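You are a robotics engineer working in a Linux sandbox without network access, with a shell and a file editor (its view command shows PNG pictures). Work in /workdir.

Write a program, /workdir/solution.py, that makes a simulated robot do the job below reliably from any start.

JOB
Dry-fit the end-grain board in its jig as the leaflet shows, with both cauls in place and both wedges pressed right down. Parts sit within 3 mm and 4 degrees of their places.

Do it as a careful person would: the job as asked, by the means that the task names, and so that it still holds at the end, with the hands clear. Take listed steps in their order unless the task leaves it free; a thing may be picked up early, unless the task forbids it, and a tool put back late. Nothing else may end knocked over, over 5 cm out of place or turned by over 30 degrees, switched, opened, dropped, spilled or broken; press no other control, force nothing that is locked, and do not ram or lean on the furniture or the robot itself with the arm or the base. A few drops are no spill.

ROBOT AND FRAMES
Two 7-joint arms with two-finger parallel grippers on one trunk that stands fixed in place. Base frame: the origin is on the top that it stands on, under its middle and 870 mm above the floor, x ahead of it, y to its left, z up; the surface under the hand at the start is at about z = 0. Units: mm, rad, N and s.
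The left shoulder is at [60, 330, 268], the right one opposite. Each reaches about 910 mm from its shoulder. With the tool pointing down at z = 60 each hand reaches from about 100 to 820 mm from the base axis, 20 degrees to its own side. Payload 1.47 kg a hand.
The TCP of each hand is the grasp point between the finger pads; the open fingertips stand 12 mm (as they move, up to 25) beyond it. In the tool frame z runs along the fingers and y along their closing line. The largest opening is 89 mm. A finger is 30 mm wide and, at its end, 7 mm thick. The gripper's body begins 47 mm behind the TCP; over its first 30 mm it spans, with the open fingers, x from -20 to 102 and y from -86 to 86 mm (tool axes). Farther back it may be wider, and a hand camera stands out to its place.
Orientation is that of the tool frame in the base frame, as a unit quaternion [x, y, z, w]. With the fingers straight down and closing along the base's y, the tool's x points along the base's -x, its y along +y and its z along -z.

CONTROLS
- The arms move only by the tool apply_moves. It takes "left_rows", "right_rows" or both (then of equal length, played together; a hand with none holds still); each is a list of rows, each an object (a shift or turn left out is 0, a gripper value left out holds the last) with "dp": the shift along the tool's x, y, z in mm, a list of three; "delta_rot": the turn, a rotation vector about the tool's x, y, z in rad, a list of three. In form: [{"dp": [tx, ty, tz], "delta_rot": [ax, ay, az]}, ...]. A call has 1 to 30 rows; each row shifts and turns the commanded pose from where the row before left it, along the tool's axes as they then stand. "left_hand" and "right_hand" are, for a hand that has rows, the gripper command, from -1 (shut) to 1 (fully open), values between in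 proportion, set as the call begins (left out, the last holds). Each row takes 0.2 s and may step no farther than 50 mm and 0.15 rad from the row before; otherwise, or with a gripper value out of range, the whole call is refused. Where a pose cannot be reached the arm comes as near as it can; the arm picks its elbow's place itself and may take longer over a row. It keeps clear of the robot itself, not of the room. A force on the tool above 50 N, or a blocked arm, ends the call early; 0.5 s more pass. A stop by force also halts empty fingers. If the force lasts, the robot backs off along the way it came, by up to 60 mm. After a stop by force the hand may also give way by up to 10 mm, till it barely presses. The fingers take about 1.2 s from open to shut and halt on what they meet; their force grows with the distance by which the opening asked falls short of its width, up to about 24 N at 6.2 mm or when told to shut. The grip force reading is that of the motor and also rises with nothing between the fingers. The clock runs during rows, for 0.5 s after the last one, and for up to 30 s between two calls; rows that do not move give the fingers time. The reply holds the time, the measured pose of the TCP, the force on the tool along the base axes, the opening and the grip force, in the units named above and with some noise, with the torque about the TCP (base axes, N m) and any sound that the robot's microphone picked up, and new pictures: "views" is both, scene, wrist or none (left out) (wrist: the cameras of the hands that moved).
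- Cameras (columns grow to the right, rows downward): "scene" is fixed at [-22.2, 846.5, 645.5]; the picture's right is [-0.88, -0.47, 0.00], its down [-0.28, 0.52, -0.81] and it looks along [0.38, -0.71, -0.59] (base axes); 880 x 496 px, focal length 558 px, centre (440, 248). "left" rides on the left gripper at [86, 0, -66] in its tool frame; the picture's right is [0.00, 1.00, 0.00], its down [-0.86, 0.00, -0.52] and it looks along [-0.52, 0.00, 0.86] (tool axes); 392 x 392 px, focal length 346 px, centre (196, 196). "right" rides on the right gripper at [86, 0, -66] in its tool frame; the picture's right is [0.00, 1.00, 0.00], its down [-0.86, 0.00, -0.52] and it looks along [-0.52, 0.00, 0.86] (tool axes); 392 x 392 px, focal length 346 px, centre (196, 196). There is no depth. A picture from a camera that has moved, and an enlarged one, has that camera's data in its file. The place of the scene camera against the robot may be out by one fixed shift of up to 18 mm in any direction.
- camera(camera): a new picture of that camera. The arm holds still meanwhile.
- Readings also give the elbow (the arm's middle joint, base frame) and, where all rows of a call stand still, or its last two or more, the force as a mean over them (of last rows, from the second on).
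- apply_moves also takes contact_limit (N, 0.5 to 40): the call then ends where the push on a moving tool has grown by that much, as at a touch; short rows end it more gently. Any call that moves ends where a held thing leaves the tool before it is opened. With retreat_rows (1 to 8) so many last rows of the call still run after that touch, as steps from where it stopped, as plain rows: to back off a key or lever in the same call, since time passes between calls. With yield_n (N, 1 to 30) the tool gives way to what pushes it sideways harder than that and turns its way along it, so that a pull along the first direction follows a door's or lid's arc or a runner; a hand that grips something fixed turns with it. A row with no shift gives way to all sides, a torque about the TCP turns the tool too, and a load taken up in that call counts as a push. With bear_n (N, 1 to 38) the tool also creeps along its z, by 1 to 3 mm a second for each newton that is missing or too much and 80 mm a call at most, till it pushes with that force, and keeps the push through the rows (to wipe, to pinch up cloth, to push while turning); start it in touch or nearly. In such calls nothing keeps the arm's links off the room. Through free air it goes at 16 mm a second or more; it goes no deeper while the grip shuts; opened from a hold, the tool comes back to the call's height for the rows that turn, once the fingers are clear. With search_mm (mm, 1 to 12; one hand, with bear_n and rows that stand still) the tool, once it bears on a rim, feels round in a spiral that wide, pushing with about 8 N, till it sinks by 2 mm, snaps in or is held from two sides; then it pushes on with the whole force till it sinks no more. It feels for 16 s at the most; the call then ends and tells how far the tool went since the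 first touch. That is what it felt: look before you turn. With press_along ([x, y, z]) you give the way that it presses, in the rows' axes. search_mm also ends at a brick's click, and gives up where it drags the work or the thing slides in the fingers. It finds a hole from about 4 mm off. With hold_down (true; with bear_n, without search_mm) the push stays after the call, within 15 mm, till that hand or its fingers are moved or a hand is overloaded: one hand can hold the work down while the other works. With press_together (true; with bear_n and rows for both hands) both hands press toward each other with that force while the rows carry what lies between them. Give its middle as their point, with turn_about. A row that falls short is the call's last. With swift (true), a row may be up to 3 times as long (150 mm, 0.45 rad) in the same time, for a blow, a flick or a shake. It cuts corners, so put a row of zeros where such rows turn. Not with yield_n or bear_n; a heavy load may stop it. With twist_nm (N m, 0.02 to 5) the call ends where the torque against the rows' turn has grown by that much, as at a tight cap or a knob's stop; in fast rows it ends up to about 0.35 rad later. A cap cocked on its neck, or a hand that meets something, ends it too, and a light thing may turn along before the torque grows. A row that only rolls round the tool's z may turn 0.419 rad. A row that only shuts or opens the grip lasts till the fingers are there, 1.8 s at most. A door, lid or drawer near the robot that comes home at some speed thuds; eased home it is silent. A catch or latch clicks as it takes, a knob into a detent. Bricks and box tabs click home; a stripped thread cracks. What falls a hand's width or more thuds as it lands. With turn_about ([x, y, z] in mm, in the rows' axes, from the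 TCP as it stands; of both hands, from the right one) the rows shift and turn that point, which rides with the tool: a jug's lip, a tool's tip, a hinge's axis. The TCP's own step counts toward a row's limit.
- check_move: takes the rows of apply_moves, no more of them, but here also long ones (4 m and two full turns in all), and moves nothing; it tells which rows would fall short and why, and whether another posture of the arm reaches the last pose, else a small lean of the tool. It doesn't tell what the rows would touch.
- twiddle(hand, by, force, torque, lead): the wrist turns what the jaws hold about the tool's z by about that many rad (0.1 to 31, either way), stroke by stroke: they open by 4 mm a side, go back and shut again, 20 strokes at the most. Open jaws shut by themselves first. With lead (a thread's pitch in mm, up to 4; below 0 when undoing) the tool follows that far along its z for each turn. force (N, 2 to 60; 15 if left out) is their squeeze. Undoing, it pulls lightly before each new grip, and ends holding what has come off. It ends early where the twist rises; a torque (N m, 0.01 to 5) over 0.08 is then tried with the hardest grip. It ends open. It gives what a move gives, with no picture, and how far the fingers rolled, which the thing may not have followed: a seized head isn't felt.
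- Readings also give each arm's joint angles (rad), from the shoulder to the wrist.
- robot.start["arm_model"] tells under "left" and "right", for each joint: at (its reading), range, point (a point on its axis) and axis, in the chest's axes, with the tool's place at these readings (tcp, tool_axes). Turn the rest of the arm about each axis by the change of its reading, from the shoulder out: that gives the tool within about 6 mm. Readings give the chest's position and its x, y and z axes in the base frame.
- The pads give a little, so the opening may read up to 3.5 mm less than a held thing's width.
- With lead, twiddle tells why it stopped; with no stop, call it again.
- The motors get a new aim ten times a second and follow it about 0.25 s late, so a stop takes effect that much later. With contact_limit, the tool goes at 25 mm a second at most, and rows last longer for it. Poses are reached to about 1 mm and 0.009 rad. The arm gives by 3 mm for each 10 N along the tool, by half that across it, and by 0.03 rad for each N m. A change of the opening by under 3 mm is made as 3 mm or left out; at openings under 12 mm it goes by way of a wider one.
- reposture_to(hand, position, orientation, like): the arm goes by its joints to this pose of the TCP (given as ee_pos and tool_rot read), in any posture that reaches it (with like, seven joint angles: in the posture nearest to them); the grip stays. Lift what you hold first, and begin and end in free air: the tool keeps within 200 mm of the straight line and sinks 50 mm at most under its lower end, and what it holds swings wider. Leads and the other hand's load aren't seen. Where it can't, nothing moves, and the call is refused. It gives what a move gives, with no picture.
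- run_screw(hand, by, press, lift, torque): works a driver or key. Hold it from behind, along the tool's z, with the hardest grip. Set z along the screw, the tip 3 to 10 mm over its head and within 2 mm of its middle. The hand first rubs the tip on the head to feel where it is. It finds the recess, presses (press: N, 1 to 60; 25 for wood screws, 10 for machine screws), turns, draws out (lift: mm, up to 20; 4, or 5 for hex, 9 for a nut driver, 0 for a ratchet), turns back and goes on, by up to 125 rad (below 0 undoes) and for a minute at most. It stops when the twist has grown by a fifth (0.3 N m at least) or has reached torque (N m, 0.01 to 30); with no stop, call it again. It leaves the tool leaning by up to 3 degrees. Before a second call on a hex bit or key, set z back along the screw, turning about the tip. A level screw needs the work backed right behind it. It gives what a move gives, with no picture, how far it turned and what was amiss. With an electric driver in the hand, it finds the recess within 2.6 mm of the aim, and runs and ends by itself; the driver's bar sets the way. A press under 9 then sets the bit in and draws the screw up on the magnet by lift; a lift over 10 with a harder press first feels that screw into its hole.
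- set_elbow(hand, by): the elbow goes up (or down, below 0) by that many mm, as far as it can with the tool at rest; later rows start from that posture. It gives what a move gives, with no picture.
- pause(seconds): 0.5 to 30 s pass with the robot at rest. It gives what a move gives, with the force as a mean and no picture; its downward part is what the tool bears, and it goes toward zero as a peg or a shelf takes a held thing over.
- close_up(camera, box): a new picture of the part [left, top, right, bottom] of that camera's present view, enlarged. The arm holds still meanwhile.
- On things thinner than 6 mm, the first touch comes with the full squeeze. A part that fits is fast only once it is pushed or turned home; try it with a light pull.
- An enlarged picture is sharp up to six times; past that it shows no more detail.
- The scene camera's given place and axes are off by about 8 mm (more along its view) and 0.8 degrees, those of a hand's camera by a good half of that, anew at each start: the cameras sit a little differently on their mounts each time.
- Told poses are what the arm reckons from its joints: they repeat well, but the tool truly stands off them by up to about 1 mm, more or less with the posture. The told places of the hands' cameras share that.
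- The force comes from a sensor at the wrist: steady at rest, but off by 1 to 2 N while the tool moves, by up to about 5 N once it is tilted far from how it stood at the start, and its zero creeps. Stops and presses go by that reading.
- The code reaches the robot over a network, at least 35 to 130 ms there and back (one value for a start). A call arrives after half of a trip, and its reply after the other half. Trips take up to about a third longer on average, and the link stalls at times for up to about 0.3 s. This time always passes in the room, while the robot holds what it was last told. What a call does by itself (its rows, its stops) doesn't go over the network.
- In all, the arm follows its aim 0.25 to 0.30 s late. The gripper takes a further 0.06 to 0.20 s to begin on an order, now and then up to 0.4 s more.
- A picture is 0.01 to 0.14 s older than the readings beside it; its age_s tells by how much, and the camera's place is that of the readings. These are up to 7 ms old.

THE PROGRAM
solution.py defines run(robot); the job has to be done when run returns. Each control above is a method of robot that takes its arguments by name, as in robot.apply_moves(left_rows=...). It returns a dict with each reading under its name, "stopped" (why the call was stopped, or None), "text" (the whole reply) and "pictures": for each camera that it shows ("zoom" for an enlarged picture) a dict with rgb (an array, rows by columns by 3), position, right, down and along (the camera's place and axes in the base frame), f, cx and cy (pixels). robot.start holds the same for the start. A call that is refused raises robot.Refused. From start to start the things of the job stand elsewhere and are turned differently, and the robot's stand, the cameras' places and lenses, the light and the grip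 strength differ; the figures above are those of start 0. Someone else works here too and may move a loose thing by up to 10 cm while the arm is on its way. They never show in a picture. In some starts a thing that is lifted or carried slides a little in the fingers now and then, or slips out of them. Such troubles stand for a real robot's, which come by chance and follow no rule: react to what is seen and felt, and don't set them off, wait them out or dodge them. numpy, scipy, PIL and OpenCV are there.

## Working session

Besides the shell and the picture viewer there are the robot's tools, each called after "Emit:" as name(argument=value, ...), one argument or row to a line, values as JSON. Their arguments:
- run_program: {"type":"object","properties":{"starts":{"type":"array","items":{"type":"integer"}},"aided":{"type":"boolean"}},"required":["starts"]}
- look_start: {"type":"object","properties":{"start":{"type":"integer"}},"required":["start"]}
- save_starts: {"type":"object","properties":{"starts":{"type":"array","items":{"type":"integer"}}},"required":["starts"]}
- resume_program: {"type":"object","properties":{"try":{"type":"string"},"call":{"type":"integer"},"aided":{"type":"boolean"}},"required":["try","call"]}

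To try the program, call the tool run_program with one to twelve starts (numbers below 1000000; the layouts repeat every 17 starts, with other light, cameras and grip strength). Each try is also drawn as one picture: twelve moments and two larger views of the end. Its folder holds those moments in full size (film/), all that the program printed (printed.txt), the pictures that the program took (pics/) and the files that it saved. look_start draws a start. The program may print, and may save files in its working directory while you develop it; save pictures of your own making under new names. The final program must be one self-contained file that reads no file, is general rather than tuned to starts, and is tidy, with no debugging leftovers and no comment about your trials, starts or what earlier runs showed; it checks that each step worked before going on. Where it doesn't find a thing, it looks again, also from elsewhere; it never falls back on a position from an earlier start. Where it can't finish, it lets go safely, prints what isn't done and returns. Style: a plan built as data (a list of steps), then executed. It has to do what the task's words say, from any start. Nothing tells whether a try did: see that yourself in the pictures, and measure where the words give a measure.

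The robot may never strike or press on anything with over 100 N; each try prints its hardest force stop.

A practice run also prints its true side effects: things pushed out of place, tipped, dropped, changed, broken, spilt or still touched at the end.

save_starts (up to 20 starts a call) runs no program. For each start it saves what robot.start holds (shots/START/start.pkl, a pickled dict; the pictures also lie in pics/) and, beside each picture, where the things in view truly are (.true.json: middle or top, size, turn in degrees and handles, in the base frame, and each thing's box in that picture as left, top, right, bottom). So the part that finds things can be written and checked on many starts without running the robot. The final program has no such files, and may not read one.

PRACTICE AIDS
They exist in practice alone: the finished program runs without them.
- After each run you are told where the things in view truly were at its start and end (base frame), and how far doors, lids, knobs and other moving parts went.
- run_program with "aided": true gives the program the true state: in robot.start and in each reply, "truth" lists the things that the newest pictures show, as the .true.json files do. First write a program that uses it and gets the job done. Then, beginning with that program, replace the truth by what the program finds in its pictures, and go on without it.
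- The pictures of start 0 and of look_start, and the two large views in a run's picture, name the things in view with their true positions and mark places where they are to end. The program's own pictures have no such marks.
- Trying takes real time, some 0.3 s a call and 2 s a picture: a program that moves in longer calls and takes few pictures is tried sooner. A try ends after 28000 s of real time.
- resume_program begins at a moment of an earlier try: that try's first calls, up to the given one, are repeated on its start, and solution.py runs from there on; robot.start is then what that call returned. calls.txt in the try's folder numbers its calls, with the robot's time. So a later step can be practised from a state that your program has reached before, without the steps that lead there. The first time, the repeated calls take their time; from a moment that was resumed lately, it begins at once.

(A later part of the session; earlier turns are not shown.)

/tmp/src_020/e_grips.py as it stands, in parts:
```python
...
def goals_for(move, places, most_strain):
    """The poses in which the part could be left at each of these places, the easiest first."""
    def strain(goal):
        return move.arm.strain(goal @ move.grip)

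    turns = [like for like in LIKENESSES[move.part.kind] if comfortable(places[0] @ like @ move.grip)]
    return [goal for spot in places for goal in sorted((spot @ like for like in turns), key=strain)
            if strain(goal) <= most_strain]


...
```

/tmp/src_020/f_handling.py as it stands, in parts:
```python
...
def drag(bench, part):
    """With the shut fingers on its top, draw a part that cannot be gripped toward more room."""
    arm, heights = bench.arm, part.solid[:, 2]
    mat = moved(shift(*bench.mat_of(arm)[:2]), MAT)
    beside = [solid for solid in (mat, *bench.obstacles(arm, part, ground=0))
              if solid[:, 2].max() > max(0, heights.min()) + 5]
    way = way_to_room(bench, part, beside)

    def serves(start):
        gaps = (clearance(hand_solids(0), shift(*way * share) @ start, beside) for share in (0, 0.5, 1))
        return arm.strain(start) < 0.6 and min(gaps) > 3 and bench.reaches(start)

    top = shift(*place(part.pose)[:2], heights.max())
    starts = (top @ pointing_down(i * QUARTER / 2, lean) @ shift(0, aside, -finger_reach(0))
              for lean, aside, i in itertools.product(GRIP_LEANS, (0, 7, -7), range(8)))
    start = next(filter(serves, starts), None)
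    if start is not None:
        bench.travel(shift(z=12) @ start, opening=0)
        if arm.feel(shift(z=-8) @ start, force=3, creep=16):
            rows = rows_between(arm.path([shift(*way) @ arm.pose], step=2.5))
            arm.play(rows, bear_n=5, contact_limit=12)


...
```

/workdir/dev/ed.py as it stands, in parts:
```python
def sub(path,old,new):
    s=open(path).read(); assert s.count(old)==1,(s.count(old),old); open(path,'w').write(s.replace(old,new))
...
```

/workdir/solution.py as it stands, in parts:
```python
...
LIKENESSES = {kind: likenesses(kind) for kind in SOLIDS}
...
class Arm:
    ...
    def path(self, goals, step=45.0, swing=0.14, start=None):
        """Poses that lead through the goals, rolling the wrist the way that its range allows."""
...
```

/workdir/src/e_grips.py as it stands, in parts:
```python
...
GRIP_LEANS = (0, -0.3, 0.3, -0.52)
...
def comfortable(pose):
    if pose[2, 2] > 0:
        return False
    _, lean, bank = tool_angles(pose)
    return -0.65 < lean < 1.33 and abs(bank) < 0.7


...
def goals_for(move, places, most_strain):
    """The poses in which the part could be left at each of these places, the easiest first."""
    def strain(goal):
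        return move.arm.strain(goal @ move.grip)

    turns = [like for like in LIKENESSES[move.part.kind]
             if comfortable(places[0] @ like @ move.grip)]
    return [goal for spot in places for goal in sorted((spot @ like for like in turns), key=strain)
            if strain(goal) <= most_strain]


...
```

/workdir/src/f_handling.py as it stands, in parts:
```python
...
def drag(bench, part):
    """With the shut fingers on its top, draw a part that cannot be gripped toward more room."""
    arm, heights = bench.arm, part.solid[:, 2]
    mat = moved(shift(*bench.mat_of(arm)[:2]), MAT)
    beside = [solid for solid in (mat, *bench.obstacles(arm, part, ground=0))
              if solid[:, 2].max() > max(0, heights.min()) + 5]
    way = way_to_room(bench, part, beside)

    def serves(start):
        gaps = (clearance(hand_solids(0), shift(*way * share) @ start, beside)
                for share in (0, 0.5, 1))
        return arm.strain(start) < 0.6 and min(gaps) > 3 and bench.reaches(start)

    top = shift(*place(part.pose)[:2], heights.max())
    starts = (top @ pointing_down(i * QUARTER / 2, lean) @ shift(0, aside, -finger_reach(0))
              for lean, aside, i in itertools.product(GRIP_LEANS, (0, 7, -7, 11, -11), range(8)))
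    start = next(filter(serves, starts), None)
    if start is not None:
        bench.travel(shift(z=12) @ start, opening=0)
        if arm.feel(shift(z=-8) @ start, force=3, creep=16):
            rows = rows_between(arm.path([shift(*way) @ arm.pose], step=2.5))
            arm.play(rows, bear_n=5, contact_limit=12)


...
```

```bash
cd /workdir && grep -n "0, 7, -7" src/f_handling.py; grep -n "turns = " src/e_grips.py; python3 - <<'E'
import sys; sys.path.insert(0,'dev')
from ed import *
sub('src/e_grips.py',"""    turns = [like for like in LIKENESSES[move.part.kind] if comfortable(places[0] @ like @ move.grip)]
""","""    turns = [like for like in LIKENESSES[move.part.kind]
             if comfortable(places[0] @ like @ move.grip)]
""")
sub('src/f_handling.py',"""              for lean, aside, i in itertools.product(GRIP_LEANS, (0, 7, -7), range(8)))
""","""              for aside, lean, i in itertools.product((0, 7, -7, 11, -11), GRIP_LEANS, range(8)))
""") if False else sub('src/f_handling.py',"(0, 7, -7), range(8)))","(0, 7, -7, 11, -11), range(8)))")
E
awk 'length > 100 {print FILENAME": "FNR": "length}' src/*.py; ./build.sh; sed -n 1,660p solution.py
```

```text
138:              for lean, aside, i in itertools.product(GRIP_LEANS, (0, 7, -7), range(8)))
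149:    turns = [like for like in LIKENESSES[move.part.kind] if comfortable(places[0] @ like @ move.grip)]
"""Dry-fit the end-grain board in its jig: thirteen blocks, two cauls, two wedges.

Everything is found with the hand cameras, which are first calibrated on the jig.
Lengths are in mm, angles in rad, and poses are 4 x 4 matrices.
"""
import contextlib
import copy
import itertools
import math
from collections import Counter
from dataclasses import dataclass, replace
from functools import cached_property

import cv2
import numpy as np
from scipy.spatial.transform import Rotation

QUARTER = math.pi / 2
inverse = np.linalg.inv
norm = np.linalg.norm


# ---------------------------------------------------------------- geometry

def shift(x=0.0, y=0.0, z=0.0):
    pose = np.eye(4)
    pose[:3, 3] = x, y, z
    return pose


def turn(x=0.0, y=0.0, z=0.0):
    pose = np.eye(4)
    pose[:3, :3] = cv2.Rodrigues(np.array([x, y, z], float))[0]
    return pose


def twist(six):
    return shift(*six[:3]) @ turn(*six[3:6])


def moved(pose, points):
    return np.asarray(points, float) @ pose[:3, :3].T + pose[:3, 3]


def place(pose):
    return pose[:3, 3].copy()


def attitude(pose):
    return shift(*-place(pose)) @ pose


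def rotation_vector(pose):
    return Rotation.from_matrix(pose[:3, :3]).as_rotvec()


def bearing(vector):
    return math.atan2(vector[1], vector[0])


def wrapped(angle, period=math.tau):
    return (angle + period / 2) % period - period / 2


def tilt(pose):
    return math.acos(np.clip(pose[2, 2], -1, 1))


def box(xs, ys, zs):
    """A solid: its eight corners, with x changing slowest and z fastest."""
    return np.array(list(itertools.product(xs, ys, zs)), float)


def brick(length, width, height):
    return box((-0.5, 0.5), (-0.5, 0.5), (-0.5, 0.5)) * (length, width, height)


def tapered(foot, top):
    """The solid with the foot of one box and the top of another."""
    solid = foot.copy()
    solid[1::2] = top[1::2]
    return solid


def separations(solids, others):
    """The gap between each solid and each of the others, and the direction across that gap."""
    first, second = np.broadcast_arrays(np.asarray(solids)[:, None], np.asarray(others)[None])
    own, their = (solid[..., [4, 2, 1], :] - solid[..., :1, :] for solid in (first, second))
    crossed = [np.cross(own, np.roll(their, k, axis=2)) for k in range(3)]
    axes = np.concatenate([own, their, *crossed], axis=2) + 1e-6
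    axes /= norm(axes, axis=3, keepdims=True)
    axes = np.concatenate([axes, -axes], axis=2)
    gaps = (axes @ second.swapaxes(2, 3)).min(axis=3) - (axes @ first.swapaxes(2, 3)).max(axis=3)
    widest = gaps.argmax(axis=2)[..., None, None]
    return gaps.max(axis=2), np.take_along_axis(axes, widest, 2)[:, :, 0]


def clearance(solids, pose, others):
    """The least gap between solids at a pose and other solids, counted up to 20 mm."""
    solids, others = moved(pose, solids), np.asarray(others)
    apart = np.maximum(others.min(axis=1) - solids.max(axis=1)[:, None],
                       solids.min(axis=1)[:, None] - others.max(axis=1)).max(axis=2)
    near = apart < 20
    if not near.any():
        return 20.0
    return min(20.0, separations(solids[near.any(axis=1)], others[near.any(axis=0)])[0].min())


# ---------------------------------------------------------------- the kit

CELL = 36.0
BLOCK_HEIGHT = 28.0
EDGE_RADIUS = 2.0
MAT_TOP = 9.0
JIG_FLOOR = 20.0

# A part's x runs along its length. The wedge's upright face looks toward -y.
SOLIDS = {
    "purpleheart": brick(36, 36, 28),
    "padauk": brick(36, 36, 28),
    "maple": brick(72, 36, 28),
    "cherry": brick(72, 36, 28),
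    "walnut": brick(108, 36, 28),
    "caul": brick(168, 16, 26),
    "wedge": tapered(box((-27, 27), (-10, 3.7), (-23, 23)), brick(54, 20, 46)),
}

# The jig's frame has its origin on the floor in the corner of the two fences.
# Its x runs down the leaflet's view from above, and its y to the right in that view.
JIG_HALF = [
    tapered(box((-20, 0), (-20, 210), (0, 14)), box((-18.8, -1.2), (-18.8, 208.8), (0, 14))),
    tapered(box((210.6, 235), (52, 128), (0, 24)), box((214, 234), (53, 127), (0, 24))),
    tapered(box((204, 214), (52, 60.5), (0, 20)), box((205, 214), (53, 59.5), (0, 20))),
    tapered(box((204, 214), (119.5, 128), (0, 20)), box((205, 214), (120.5, 127), (0, 20))),
]
JIG_RAILS = JIG_HALF + [solid[:, [1, 0, 2]] for solid in JIG_HALF]
JIG_PLATE = box((-20, 235), (-20, 235), (-JIG_FLOOR, 0))
JIG_INSIDE = box((0, 210), (0, 210), (0, 200))
JIG_MIDDLE = (107.5, 107.5, 0.0)

MAT = box((-140, 140), (-140, 140), (0, MAT_TOP))
# The room that the leaflet takes up where it stands behind the jig, leaning back.
LEAFLET = moved(shift(-52, 57, -JIG_FLOOR) @ turn(y=-0.42), box((-60, 0), (-220, 220), (0, 300)))


# ---------------------------------------------------------------- pictures

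# Each surface as (log red/green, log green/blue, log brightness) against the jig's floor:
# its look in full light and its look in shade.
SHADES = {
    "purpleheart": ((0.25, -0.06, -0.7), (0.40, -0.05, -2.2)),
    "padauk": ((0.48, 0.10, -0.7), (0.74, 0.40, -2.3)),
    "maple": ((0.16, 0.25, -0.1), (0.18, 0.36, -1.5)),
    "cherry": ((0.36, 0.26, -0.5), (0.42, 0.47, -2.1)),
    "walnut": ((0.24, 0.16, -0.8), (0.32, 0.37, -2.3)),
    "caul": ((0.21, 0.78, -0.3), (0.23, 0.8, -1.8)),
    "wedge": ((-0.27, 0.26, -0.4), (-0.35, 0.48, -2.0)),
    "rail": ((-0.07, -0.09, -0.5), (-0.22, -0.22, -1.8)),
    "floor": ((0.0, 0.0, 0.2), (-0.01, -0.01, -0.9)),
    "mat": ((-0.05, 0.08, -0.2), (-0.04, 0.10, -1.5)),
    "black": ((0.03, 0.0, -1.3), (0.03, 0.0, -2.5)),
}
SHADE_LIMITS = np.float32([(-0.35, -1, -4), (1, 0.8, 1)])
# From near by, gloss and deep shade make these woods look like duller ones.
DULLED = {"padauk": ("purpleheart", "walnut"), "cherry": ("walnut",), "maple": ("walnut", "black")}
WIDE_OPEN = 88.8


def finger_reach(opening):
    """How far the fingertips stand beyond the TCP."""
    return float(np.interp(opening, (0, 18, 36, 48, 60, 75, 89),
                           (24.2, 25.1, 24.4, 23.2, 21.2, 17.3, 12.0)))


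def finger_solids(opening):
    """The thin pad and the thicker back of each finger, in the tool's frame."""
    tip, half = finger_reach(opening), opening / 2
    finger = [box((-16, 16), (half, half + 7), (tip - 60, tip)),
              box((-16, 16), (half, half + 15), (tip - 60, tip - 8))]
    return finger + [solid * (1, -1, 1) for solid in finger]


def sample(image, pixels):
    """The image's values at these pixels, and 0 outside it."""
    pixels = pixels.astype(np.float32)
    return cv2.remap(image, pixels[..., 0], pixels[..., 1], cv2.INTER_LINEAR)


def blurred(image, sigma):
    return cv2.GaussianBlur(image, (0, 0), sigma)


def inner(a, b):
    return np.einsum("...k,...k->...", a, b)


def camera_pose(picture):
    axes = np.column_stack([picture[name] for name in ("right", "down", "along")])
    return shift(*picture["position"]) @ turn(*Rotation.from_matrix(axes).as_rotvec())


class Lens:
    """What is known of a hand camera: its told mount, and how it differs from what is told."""

    def __init__(self, mount):
        self.mount = mount
        self.offset = np.eye(4)
        self.zoom = 1.0
        self.white = None


class View:
    """One picture of a hand camera."""

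    def __init__(self, picture, lens, opening):
        self.lens, self.opening = lens, opening
        self.told = camera_pose(picture)
        self.tool = self.told @ inverse(lens.mount)
        self.focal = picture["f"]
        self.centre = np.array([picture["cx"], picture["cy"]]) - 0.5
        self.rgb = np.asarray(picture["rgb"], np.float32)
        red, green, blue = cv2.split(blurred(np.log(self.rgb + 4), 0.9))
        self.shade = cv2.merge([red - green, green - blue, (red + green + blue) / 3])

    def project(self, points, pose=np.eye(4)):
        seen = moved(inverse(self.told @ self.lens.offset) @ pose, points)
        rays = seen[..., :2] / np.maximum(seen[..., 2:], 5.0)
        return rays * self.focal * self.lens.zoom + self.centre

    def scale(self, point):
        """Pixels to the millimetre at a point."""
        return self.focal / norm(point - place(self.told))

    def cover(self, solids, pose):
        mask = np.zeros(self.rgb.shape[:2], np.uint8)
        for solid in solids:
            corners = np.round(self.project(solid, pose)).astype(np.int32)
            cv2.fillConvexPoly(mask, cv2.convexHull(corners), 1)
        return mask

    @cached_property
    def clear(self):
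        """1 where the picture shows something other than the hand's own fingers."""
        fingers = self.cover(finger_solids(self.opening), self.tool)
        fingers[[0, -1]] = fingers[:, [0, -1]] = 1
        return 1 - cv2.dilate(fingers, np.ones((7, 7), np.uint8)).astype(np.float32)

    @cached_property
    def belief(self):
        """For each surface, how likely each pixel is to show it."""
        shade = np.clip(self.shade - self.lens.white, *SHADE_LIMITS)
        noise = 0.02 + 0.022 * np.maximum(-shade[..., 2], 0)
        weight = cv2.merge([1 / noise, 0.75 / noise, np.full_like(noise, 4)])
        likeness = {}
        for name, ends in SHADES.items():
            lit, dark = np.float32(ends)
            away, span = (shade - lit) * weight, (dark - lit) * weight
            miss = away - np.clip(inner(away, span) / inner(span, span), 0, 1)[..., None] * span
            likeness[name] = (1 + inner(miss, miss) / 4) ** -4
        total = sum(likeness.values()) + 1e-6
        belief = {name: value / total for name, value in likeness.items()}
        belief["maple"] *= 0.3 + 0.7 * self.grain()
        return belief

    def grain(self):
        """Near 1 on figured wood and near 0 on the bench, which has the colour of maple."""
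        light = self.shade[..., 2]
        ripple = np.abs(blurred(light, 0.6) - blurred(light, 2.0))
        level = cv2.medianBlur(np.clip(ripple * 4000, 0, 255).astype(np.uint8), 9) / 4000
        return np.clip((level - 0.005) / 0.005, 0, 1).astype(np.float32)

    def past(self, others, solid=None):
        """This view without what other solids cover; given a solid, only those in front of it."""
        if solid is not None:
            across = separations([solid], others)[1][0]
            front = across @ place(self.told) > (across @ solid.T).max(axis=1)
            others = np.asarray(others)[front]
        eye = inverse(self.told)
        hidden = self.cover([s for s in others if moved(eye, s)[:, 2].min() > 10], np.eye(4))
        view = copy.copy(self)
        view.belief, view.clear = self.belief, self.clear * (1 - hidden)
        return view

    def expecting(self, kind, others):
        """This view with dull wood taken for a given kind, except where other solids are."""
        dull = sum(self.belief[name] for name in DULLED.get(kind, ()))
        view = copy.copy(self)
        view.belief = {kind: self.belief[kind] + dull * self.past(others).clear}
        return view

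    def balance(self, mask):
        """Take these pixels as the camera's picture of the jig's floor."""
        self.lens.white = np.median(self.shade[mask], axis=0)
        self.__dict__.pop("belief", None)


# ---------------------------------------------------------------- fitting outlines

@dataclass
class Marks:
    """Points of a model's outline, and where a view shows an edge beside each of them."""
    view: View
    points: np.ndarray
    normals: np.ndarray
    pixels: np.ndarray
    weights: np.ndarray

    def misses(self, pose):
        return np.sum((self.view.project(self.points, pose) - self.pixels) * self.normals, axis=1)


def outline(view, solids, pose, per_edge):
    """Points on the outline that solids have in a view, with its outward directions."""
    corners = [view.project(solid, pose).astype(np.float32) for solid in solids]
    rings = [cv2.convexHull(flat, returnPoints=False).ravel() for flat in corners]
    sides = [flat[np.roll(ring, -1)] - flat[ring] for flat, ring in zip(corners, rings)]
    outward = [side[:, ::-1] * (1, -1) / (norm(side, axis=1)[:, None] + 1e-6) for side in sides]
    steps = np.linspace(0.12, 0.88, per_edge)[:, None, None]
    points, normals = [], []
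    for i, (solid, ring) in enumerate(zip(solids, rings)):
        long = norm(sides[i], axis=1) > 7
        spots = solid[ring] * (1 - steps) + solid[np.roll(ring, -1)] * steps
        spots = spots[:, long].reshape(-1, 3)
        pixels = view.project(spots, pose)[:, None]
        bare = np.ones(len(spots), bool)
        for j in set(range(len(solids))) - {i}:
            bare &= np.sum((pixels - corners[j][rings[j]]) * outward[j], axis=2).max(axis=1) > 3
        points.append(spots[bare])
        normals.append(np.tile(outward[i][long], (per_edge, 1))[bare])
    return np.concatenate(points), np.concatenate(normals)


def eased(view, pose, points, normals):
    """Where points on the outline of a sharp-edged part come to lie as its edges are rounded."""
    to_camera = inverse(view.told) @ pose
    seen = moved(to_camera, points)
    depthwise = -inner(normals, seen[:, :2]) / seen[:, 2]
    outward = np.column_stack([normals, depthwise]) @ to_camera[:3, :3]
    outward /= norm(outward, axis=1, keepdims=True)
    return points - outward * EDGE_RADIUS * (np.abs(outward).sum(axis=1, keepdims=True) - 1)


def find_marks(view, solids, pose, surface, reach, per_edge=10):
    """Look up to `reach` mm to either side of an outline for the place where a surface ends."""
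    points, normals = outline(view, solids, pose, per_edge)
    if surface in SOLIDS:
        points = eased(view, pose, points, normals)
    pixels = view.project(points, pose)
    if len(points):
        keep = sample(view.clear, pixels[None])[0] > 0.99
        points, normals, pixels = points[keep], normals[keep], pixels[keep]
    if not len(points):
        return Marks(view, points, normals, pixels, np.zeros(0))
    span = max(3, round(reach * view.scale(moved(pose, points.mean(axis=0)))))
    along = np.arange(-span - 4, span + 4.1, 0.5)
    lines = pixels[:, None] + along[:, None] * normals[:, None]
    step_filter = np.float32([[1] * 7 + [0] * 3 + [-1] * 7]) / 7
    step = cv2.filter2D(sample(view.belief[surface], lines), -1, step_filter)
    step = np.clip(step, 0, 0.5) * 2 * sample(view.clear, lines)
    change = norm(np.gradient(sample(view.shade, lines), axis=1) * (1, 0.8, 0.2), axis=2)
    change = cv2.GaussianBlur(change, (5, 1), 1.0)
    merit = (step * change * np.exp(-0.5 * (along / span) ** 2))[:, 7:-7]
    rows, best = np.arange(len(points)), merit[:, 1:-1].argmax(axis=1) + 1
    before, peak, after = (merit[rows, best + k] for k in (-1, 0, 1))
    fraction = np.clip(0.5 * (after - before) / np.maximum(2 * peak - before - after, 1e-6), -1, 1)
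    offset = along[best + 7] + 0.5 * fraction
    weights = np.minimum(2 * step[rows, best + 7], 1) * np.minimum(peak / 0.004, 1)
    return Marks(view, points, normals, pixels + offset[:, None] * normals, weights)


def adjust(views, solids, surface, pose_of, spread, reaches, per_edge=10):
    """The numbers, each about as large as its spread, that lay an outline on the edges seen."""
    spread = np.asarray(spread, float)
    guess = np.zeros(len(spread))
    for reach in reaches:
        pose = pose_of(guess * spread)
        found = [find_marks(view, solids, pose, surface, reach, per_edge) for view in views]
        trust = np.concatenate([marks.weights for marks in found])
        slack = np.concatenate([
            np.full(len(marks.weights), max(0.7, 0.25 * reach * marks.view.scale(place(pose))))
            for marks in found])

        def misses(numbers):
            trial = pose_of(numbers * spread)
            return np.concatenate([marks.misses(trial) for marks in found])

        miss = misses(guess)
        slope = np.column_stack([(misses(guess + 0.01 * unit) - miss) / 0.01
                                 for unit in np.eye(len(guess))])
        change = np.zeros(len(guess))
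        for _ in range(4):
            weight = trust / (slack ** 2 + (miss + slope @ change) ** 2) / 4
            weighted = slope.T * weight
            change = -np.linalg.solve(weighted @ slope + np.eye(len(guess)),
                                      weighted @ miss + guess)
        guess += change
    return pose_of(guess * spread)


def agreement(views, solids, surface, pose):
    """From 0 to 1: how well the views bear out the colour and the outline of solids at a pose."""
    edges, fills = [], []
    for view in views:
        marks = find_marks(view, solids, pose, surface, 3)
        inside = view.cover(solids, pose) * view.clear > 0
        if len(marks.weights) >= 12 and inside.any():
            slack = 1.0 + 0.5 * view.scale(place(pose))
            edges.append(np.mean(marks.weights * np.exp(-0.5 * (marks.misses(pose) / slack) ** 2)))
            fills.append(min(1.0, view.belief[surface][inside].mean() / 0.8))
    return float(np.mean(edges) * np.mean(fills)) if edges else 0.0


def plan_grid(centre, radius, pitch):
    steps = np.arange(-radius, radius + 1, pitch)
    return np.dstack(np.meshgrid(centre[0] + steps, centre[1] + steps))


def plan_map(views, surface, grid, heights):
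    """Seen from above: how likely each spot is to be filled by a surface at all these heights."""
    total, count = 0.0, 0.0
    for view in views:
        layers = [view.project(np.dstack([grid, np.full(grid.shape[:2], z)])) for z in heights]
        shown = np.min([sample(view.clear, pixels) for pixels in layers], axis=0)
        total += shown * np.min([sample(view.belief[surface], pixels) for pixels in layers], axis=0)
        count += shown
    return total / np.maximum(count, 1)


def stencil(solids, pose, pitch):
    """The footprint of solids on a grid that has the frame's origin at its middle."""
    flats = [moved(pose, solid)[:, :2] / pitch for solid in solids]
    half = int(np.abs(flats).max()) + 4
    mask = np.zeros((2 * half + 1, 2 * half + 1), np.float32)
    for flat in flats:
        cv2.fillConvexPoly(mask, cv2.convexHull(np.round(flat + half).astype(np.int32)), 1)
    return mask


def match(plan, mask):
    """How much fuller a map is within a footprint than just around it, for each of its spots."""
    rim = cv2.dilate(mask, np.ones((7, 7), np.uint8)) - mask
    kernel = mask / mask.sum() - 0.7 * rim / rim.sum()
    return cv2.filter2D(plan, -1, kernel, borderType=cv2.BORDER_CONSTANT)


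# ---------------------------------------------------------------- finding the jig

def find_jig(view):
    """The jig's pose as one view shows it, or None. This also sets the camera's white."""
    red_green, green_blue, light = cv2.split(view.shade)
    pale = (np.abs(red_green) < 0.14) & (np.abs(green_blue) < 0.25) & (light > np.median(light))
    if not pale.any():
        return None
    view.balance(pale & (light >= np.median(light[pale])))
    grid = plan_grid(place(view.told), 300, 3)
    plan = plan_map([view], "rail", grid, [JIG_FLOOR + 14])
    options = []
    for yaw in np.arange(0, math.tau, 0.06):
        turned = turn(z=yaw) @ inverse(shift(*JIG_MIDDLE))
        _, score, _, (column, row) = cv2.minMaxLoc(match(plan, stencil(JIG_RAILS, turned, 3)))
        options.append((score, shift(*grid[row, column], JIG_FLOOR) @ turned))
    score, rough = max(options, key=lambda option: option[0])
    floor = view.cover([box((20, 190), (20, 190), (0, 0))], rough) * view.clear > 0
    if score < 0.4 or not floor.any():
        return None
    view.balance(floor)
    return adjust([view], JIG_RAILS, "rail", lambda d: rough @ shift(d[0], d[1]) @ turn(z=d[2]),
                  (10, 10, 0.05), (10, 6, 3))


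def calibrate(views, rough):
    """Fit a camera's mount and focal length to its views of the jig; gives the jig's pose."""
    lens = views[0].lens

    def pose_of(d):
        lens.offset, lens.zoom = twist(d[:6]), 1 + d[6]
        return rough @ shift(*d[7:10]) @ turn(z=d[10])

    spread = (6, 6, 10, 0.01, 0.01, 0.01, 0.002, 10, 10, 0.3, 0.03)
    return adjust(views, JIG_RAILS, "rail", pose_of, spread, (14, 10, 6, 3, 2, 2), per_edge=16)


# ---------------------------------------------------------------- finding parts

@dataclass(eq=False)
class Part:
    kind: str
    pose: np.ndarray
    score: float = 1.0
    seen_near: bool = False

    @property
    def solid(self):
        return moved(self.pose, SOLIDS[self.kind])

    @property
    def upright(self):
        return tilt(self.pose) < 0.12


def size_of(kind):
    return np.ptp(SOLIDS[kind], axis=0)


def likenesses(kind):
    """The turns that leave a part looking as it did."""
    corners = set(map(tuple, SOLIDS[kind].round(1)))
    return [t for t in SQUARE_TURNS if set(map(tuple, moved(t, SOLIDS[kind]).round(1))) == corners]


SQUARE_TURNS = [turn(*vector) for vector in Rotation.create_group("O").as_rotvec()]
LIKENESSES = {kind: likenesses(kind) for kind in SOLIDS}


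def rests(kind):
    """The ways in which a part can lie on a level top: upright, on end, on its side and so on."""
    ways = [turn(), turn(y=QUARTER), turn(x=QUARTER), turn(x=-QUARTER), turn(x=math.pi)]
    length, width, _ = size_of(kind)
    return ways if kind == "wedge" else ways[:2 if length == width else 3]


def fit_part(views, kind, rough, spread, reaches, axes=np.eye(4)):
    """Fit a part near a rough pose. It shifts and turns about its middle, along these axes."""
    frame = shift(*place(rough)) @ attitude(axes)
    rest = inverse(frame) @ rough
    pose = adjust(views, [SOLIDS[kind]], kind, lambda d: frame @ twist(d) @ rest, spread, reaches)
    return Part(kind, pose, agreement(views, [SOLIDS[kind]], kind, pose))


def refit(view, best, roughs, spread, axes):
    """Improve on a poor fit by searching widely around each of some rough poses in turn."""
    for rough in roughs:
        if best.score < 0.85:
            seen = fit_part([view], best.kind, rough, spread, (10, 7, 5, 3, 2), axes)
            best = seen if seen.score > best.score + 0.1 else best
    return best


def best_of(parts):
    return max(parts, key=lambda part: part.score)


def levelled(part, ground):
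    """The pose of a part if it stands upright where it is, on a top of this height."""
    x, y, _ = place(part.pose)
    return shift(x, y, ground + size_of(part.kind)[2] / 2) @ turn(z=bearing(part.pose[:, 0]))


def righted(part):
    """The same part, with the pose among its likenesses that has its top most nearly up."""
    poses = [part.pose @ like for like in LIKENESSES[part.kind]]
    return replace(part, pose=max(poses, key=lambda pose: round(pose[2, 2], 3)))


def fit_upright(views, part, ground, reaches):
    """Fit a part as standing upright on a top of this height; a wedge either way round."""
    poses = [levelled(part, ground) @ turn(z=yaw)
             for yaw in ((0, math.pi) if part.kind == "wedge" else (0,))]
    spread = (10, 10, 0, 0, 0, 0.25)
    return best_of(fit_part(views, part.kind, pose, spread, reaches) for pose in poses)


def fit_lying(views, part):
    """Fit a part that does not stand upright, about as it is known to lie."""
    return fit_part(views, part.kind, part.pose, (6, 6, 1, 0.05, 0.05, 0.1), (7, 5, 3, 2))


def rough_pose(views, kind, spot, rest, ground):
    """Where near a spot the footprint of a part that lies in a given way fits best."""
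    grid = plan_grid(spot, size_of(kind)[0] / 2 + 40, 2)
    near = (norm(grid - spot[:2], axis=2) < 24).astype(np.uint8)
    height = np.ptp(moved(rest, SOLIDS[kind])[:, 2])
    plan = plan_map(views, kind, grid, (ground + height / 4, ground + height))
    options = []
    for yaw in np.arange(0, math.pi, math.pi / 36):
        scores = match(plan, stencil([SOLIDS[kind]], turn(z=yaw) @ rest, 2))
        _, score, _, (column, row) = cv2.minMaxLoc(scores, near)
        options.append((score, shift(*grid[row, column], ground + height / 2) @ turn(z=yaw)))
    return max(options, key=lambda option: option[0])[1]


def identify(views, kind, spot, ground):
    """The part that best explains a patch of its colour at a spot, however it may lie there."""
    rough = rough_pose(views, kind, spot, turn(), ground)
    usual = fit_upright(views, Part(kind, rough), ground, (8, 6, 4, 3, 2))
    if usual.score > 0.88:
        return usual
    found = []
    for rest in rests(kind):
        rough = rough_pose(views, kind, spot, rest, ground)
        for yaw, rise in itertools.product(range(4 if kind == "wedge" else 1), (0, 22)):
            found.append(fit_part(views, kind, rough @ shift(z=rise) @ turn(z=yaw * QUARTER) @ rest,
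                                  (10, 10, 14, 0.3, 0.3, 0.3), (10, 8, 6, 4, 3, 2)))
    other = righted(best_of(found))
    slight = tilt(other.pose) < 0.25 and abs(other.pose[2, 3] - usual.pose[2, 3]) < 6
    return usual if usual.score > other.score - (0.25 if slight else 0.1) else other


def find_parts(views, kind, rest, grid, ground_at, known):
    """All parts of a kind that show with the footprint of a rest, apart from the known solids."""
    plan = plan_map(views, kind, grid, [MAT_TOP + 22])

    def wipe(solid):
        corners = np.round((solid[:, :2] - grid[0, 0]) / 2).astype(np.int32)
        cv2.fillConvexPoly(plan, cv2.convexHull(corners), 0)
        cv2.polylines(plan, [cv2.convexHull(corners)], True, 0, 5)

    for solid in known:
        wipe(solid)
    masks = [stencil([SOLIDS[kind]], turn(z=yaw) @ rest, 2)
             for yaw in np.arange(0, math.pi, math.pi / 18)]
    parts = []
    for _ in range(8):
        scores = np.max([match(plan, mask) for mask in masks], axis=0)
        _, score, _, (column, row) = cv2.minMaxLoc(scores)
        if score < 0.25:
            break
        spot = grid[row, column]
        alike = [*known, *(other.solid for other in parts)]
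        part = identify([view.past(alike) for view in views], kind, spot, ground_at(spot))
        fresh = all(norm(place(part.pose) - solid.mean(axis=0)) > 14 for solid in alike)
        if part.score > 0.45 and fresh:
            parts.append(part)
        wipe(part.solid)
        wipe(moved(shift(*spot), brick(16, 16, 0)))
    return parts


def free_places(views, part, rest, grid, allowed):
    """Poses in which a part could lie in a given way on a mat, with the most room around it."""
    spots = np.dstack([grid, np.full(grid.shape[:2], MAT_TOP)])
    bare = [sample(np.maximum(view.belief["mat"], view.cover([part.solid], np.eye(4))),
                   view.project(spots)) for view in views]
    free = cv2.medianBlur((np.mean(bare, axis=0) > 0.5).astype(np.uint8), 3)
    distances = cv2.distanceTransform(free, cv2.DIST_L2, 3) * 2
    options = []
    for yaw in np.arange(0, math.tau if part.kind == "wedge" else math.pi, math.pi / 6):
        lying = turn(z=yaw) @ rest
        footprint = stencil([SOLIDS[part.kind]], lying, 2).astype(np.uint8)
        rooms = cv2.erode(distances, footprint, borderValue=0) * allowed
        height = MAT_TOP - moved(lying, SOLIDS[part.kind])[:, 2].min()
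        for _ in range(2):
            _, room, _, (column, row) = cv2.minMaxLoc(rooms)
            options.append((room, shift(*grid[row, column], height) @ lying))
            cv2.circle(rooms, (column, row), 30, 0, -1)
    enough = np.clip(0.6 * max(room for room, _ in options), 2, 20)
    return [pose for room, pose in options if room >= enough]


# ---------------------------------------------------------------- the arms

WRIST = (0, 0, -250)
# With its wrist nearer to the shoulder than this, an arm sticks its elbow out behind the bench.
FOLDED = 250
# The joint angles of an arm at rest, with neither its shoulder nor its wrist flipped over.
PLAIN_POSTURE = [-0.4, 0.0, 0.0, 1.6, 0.0, 1.5, -0.4]
# The knuckles, the camera and the wrist, in the tool's frame.
HAND_BODY = [box((-20, 20), (-86, 86), (-77, -47)), box((0, 115), (-25, 25), (-130, -47)),
             box((-45, 45), (-70, 70), (-300, -77))]
```

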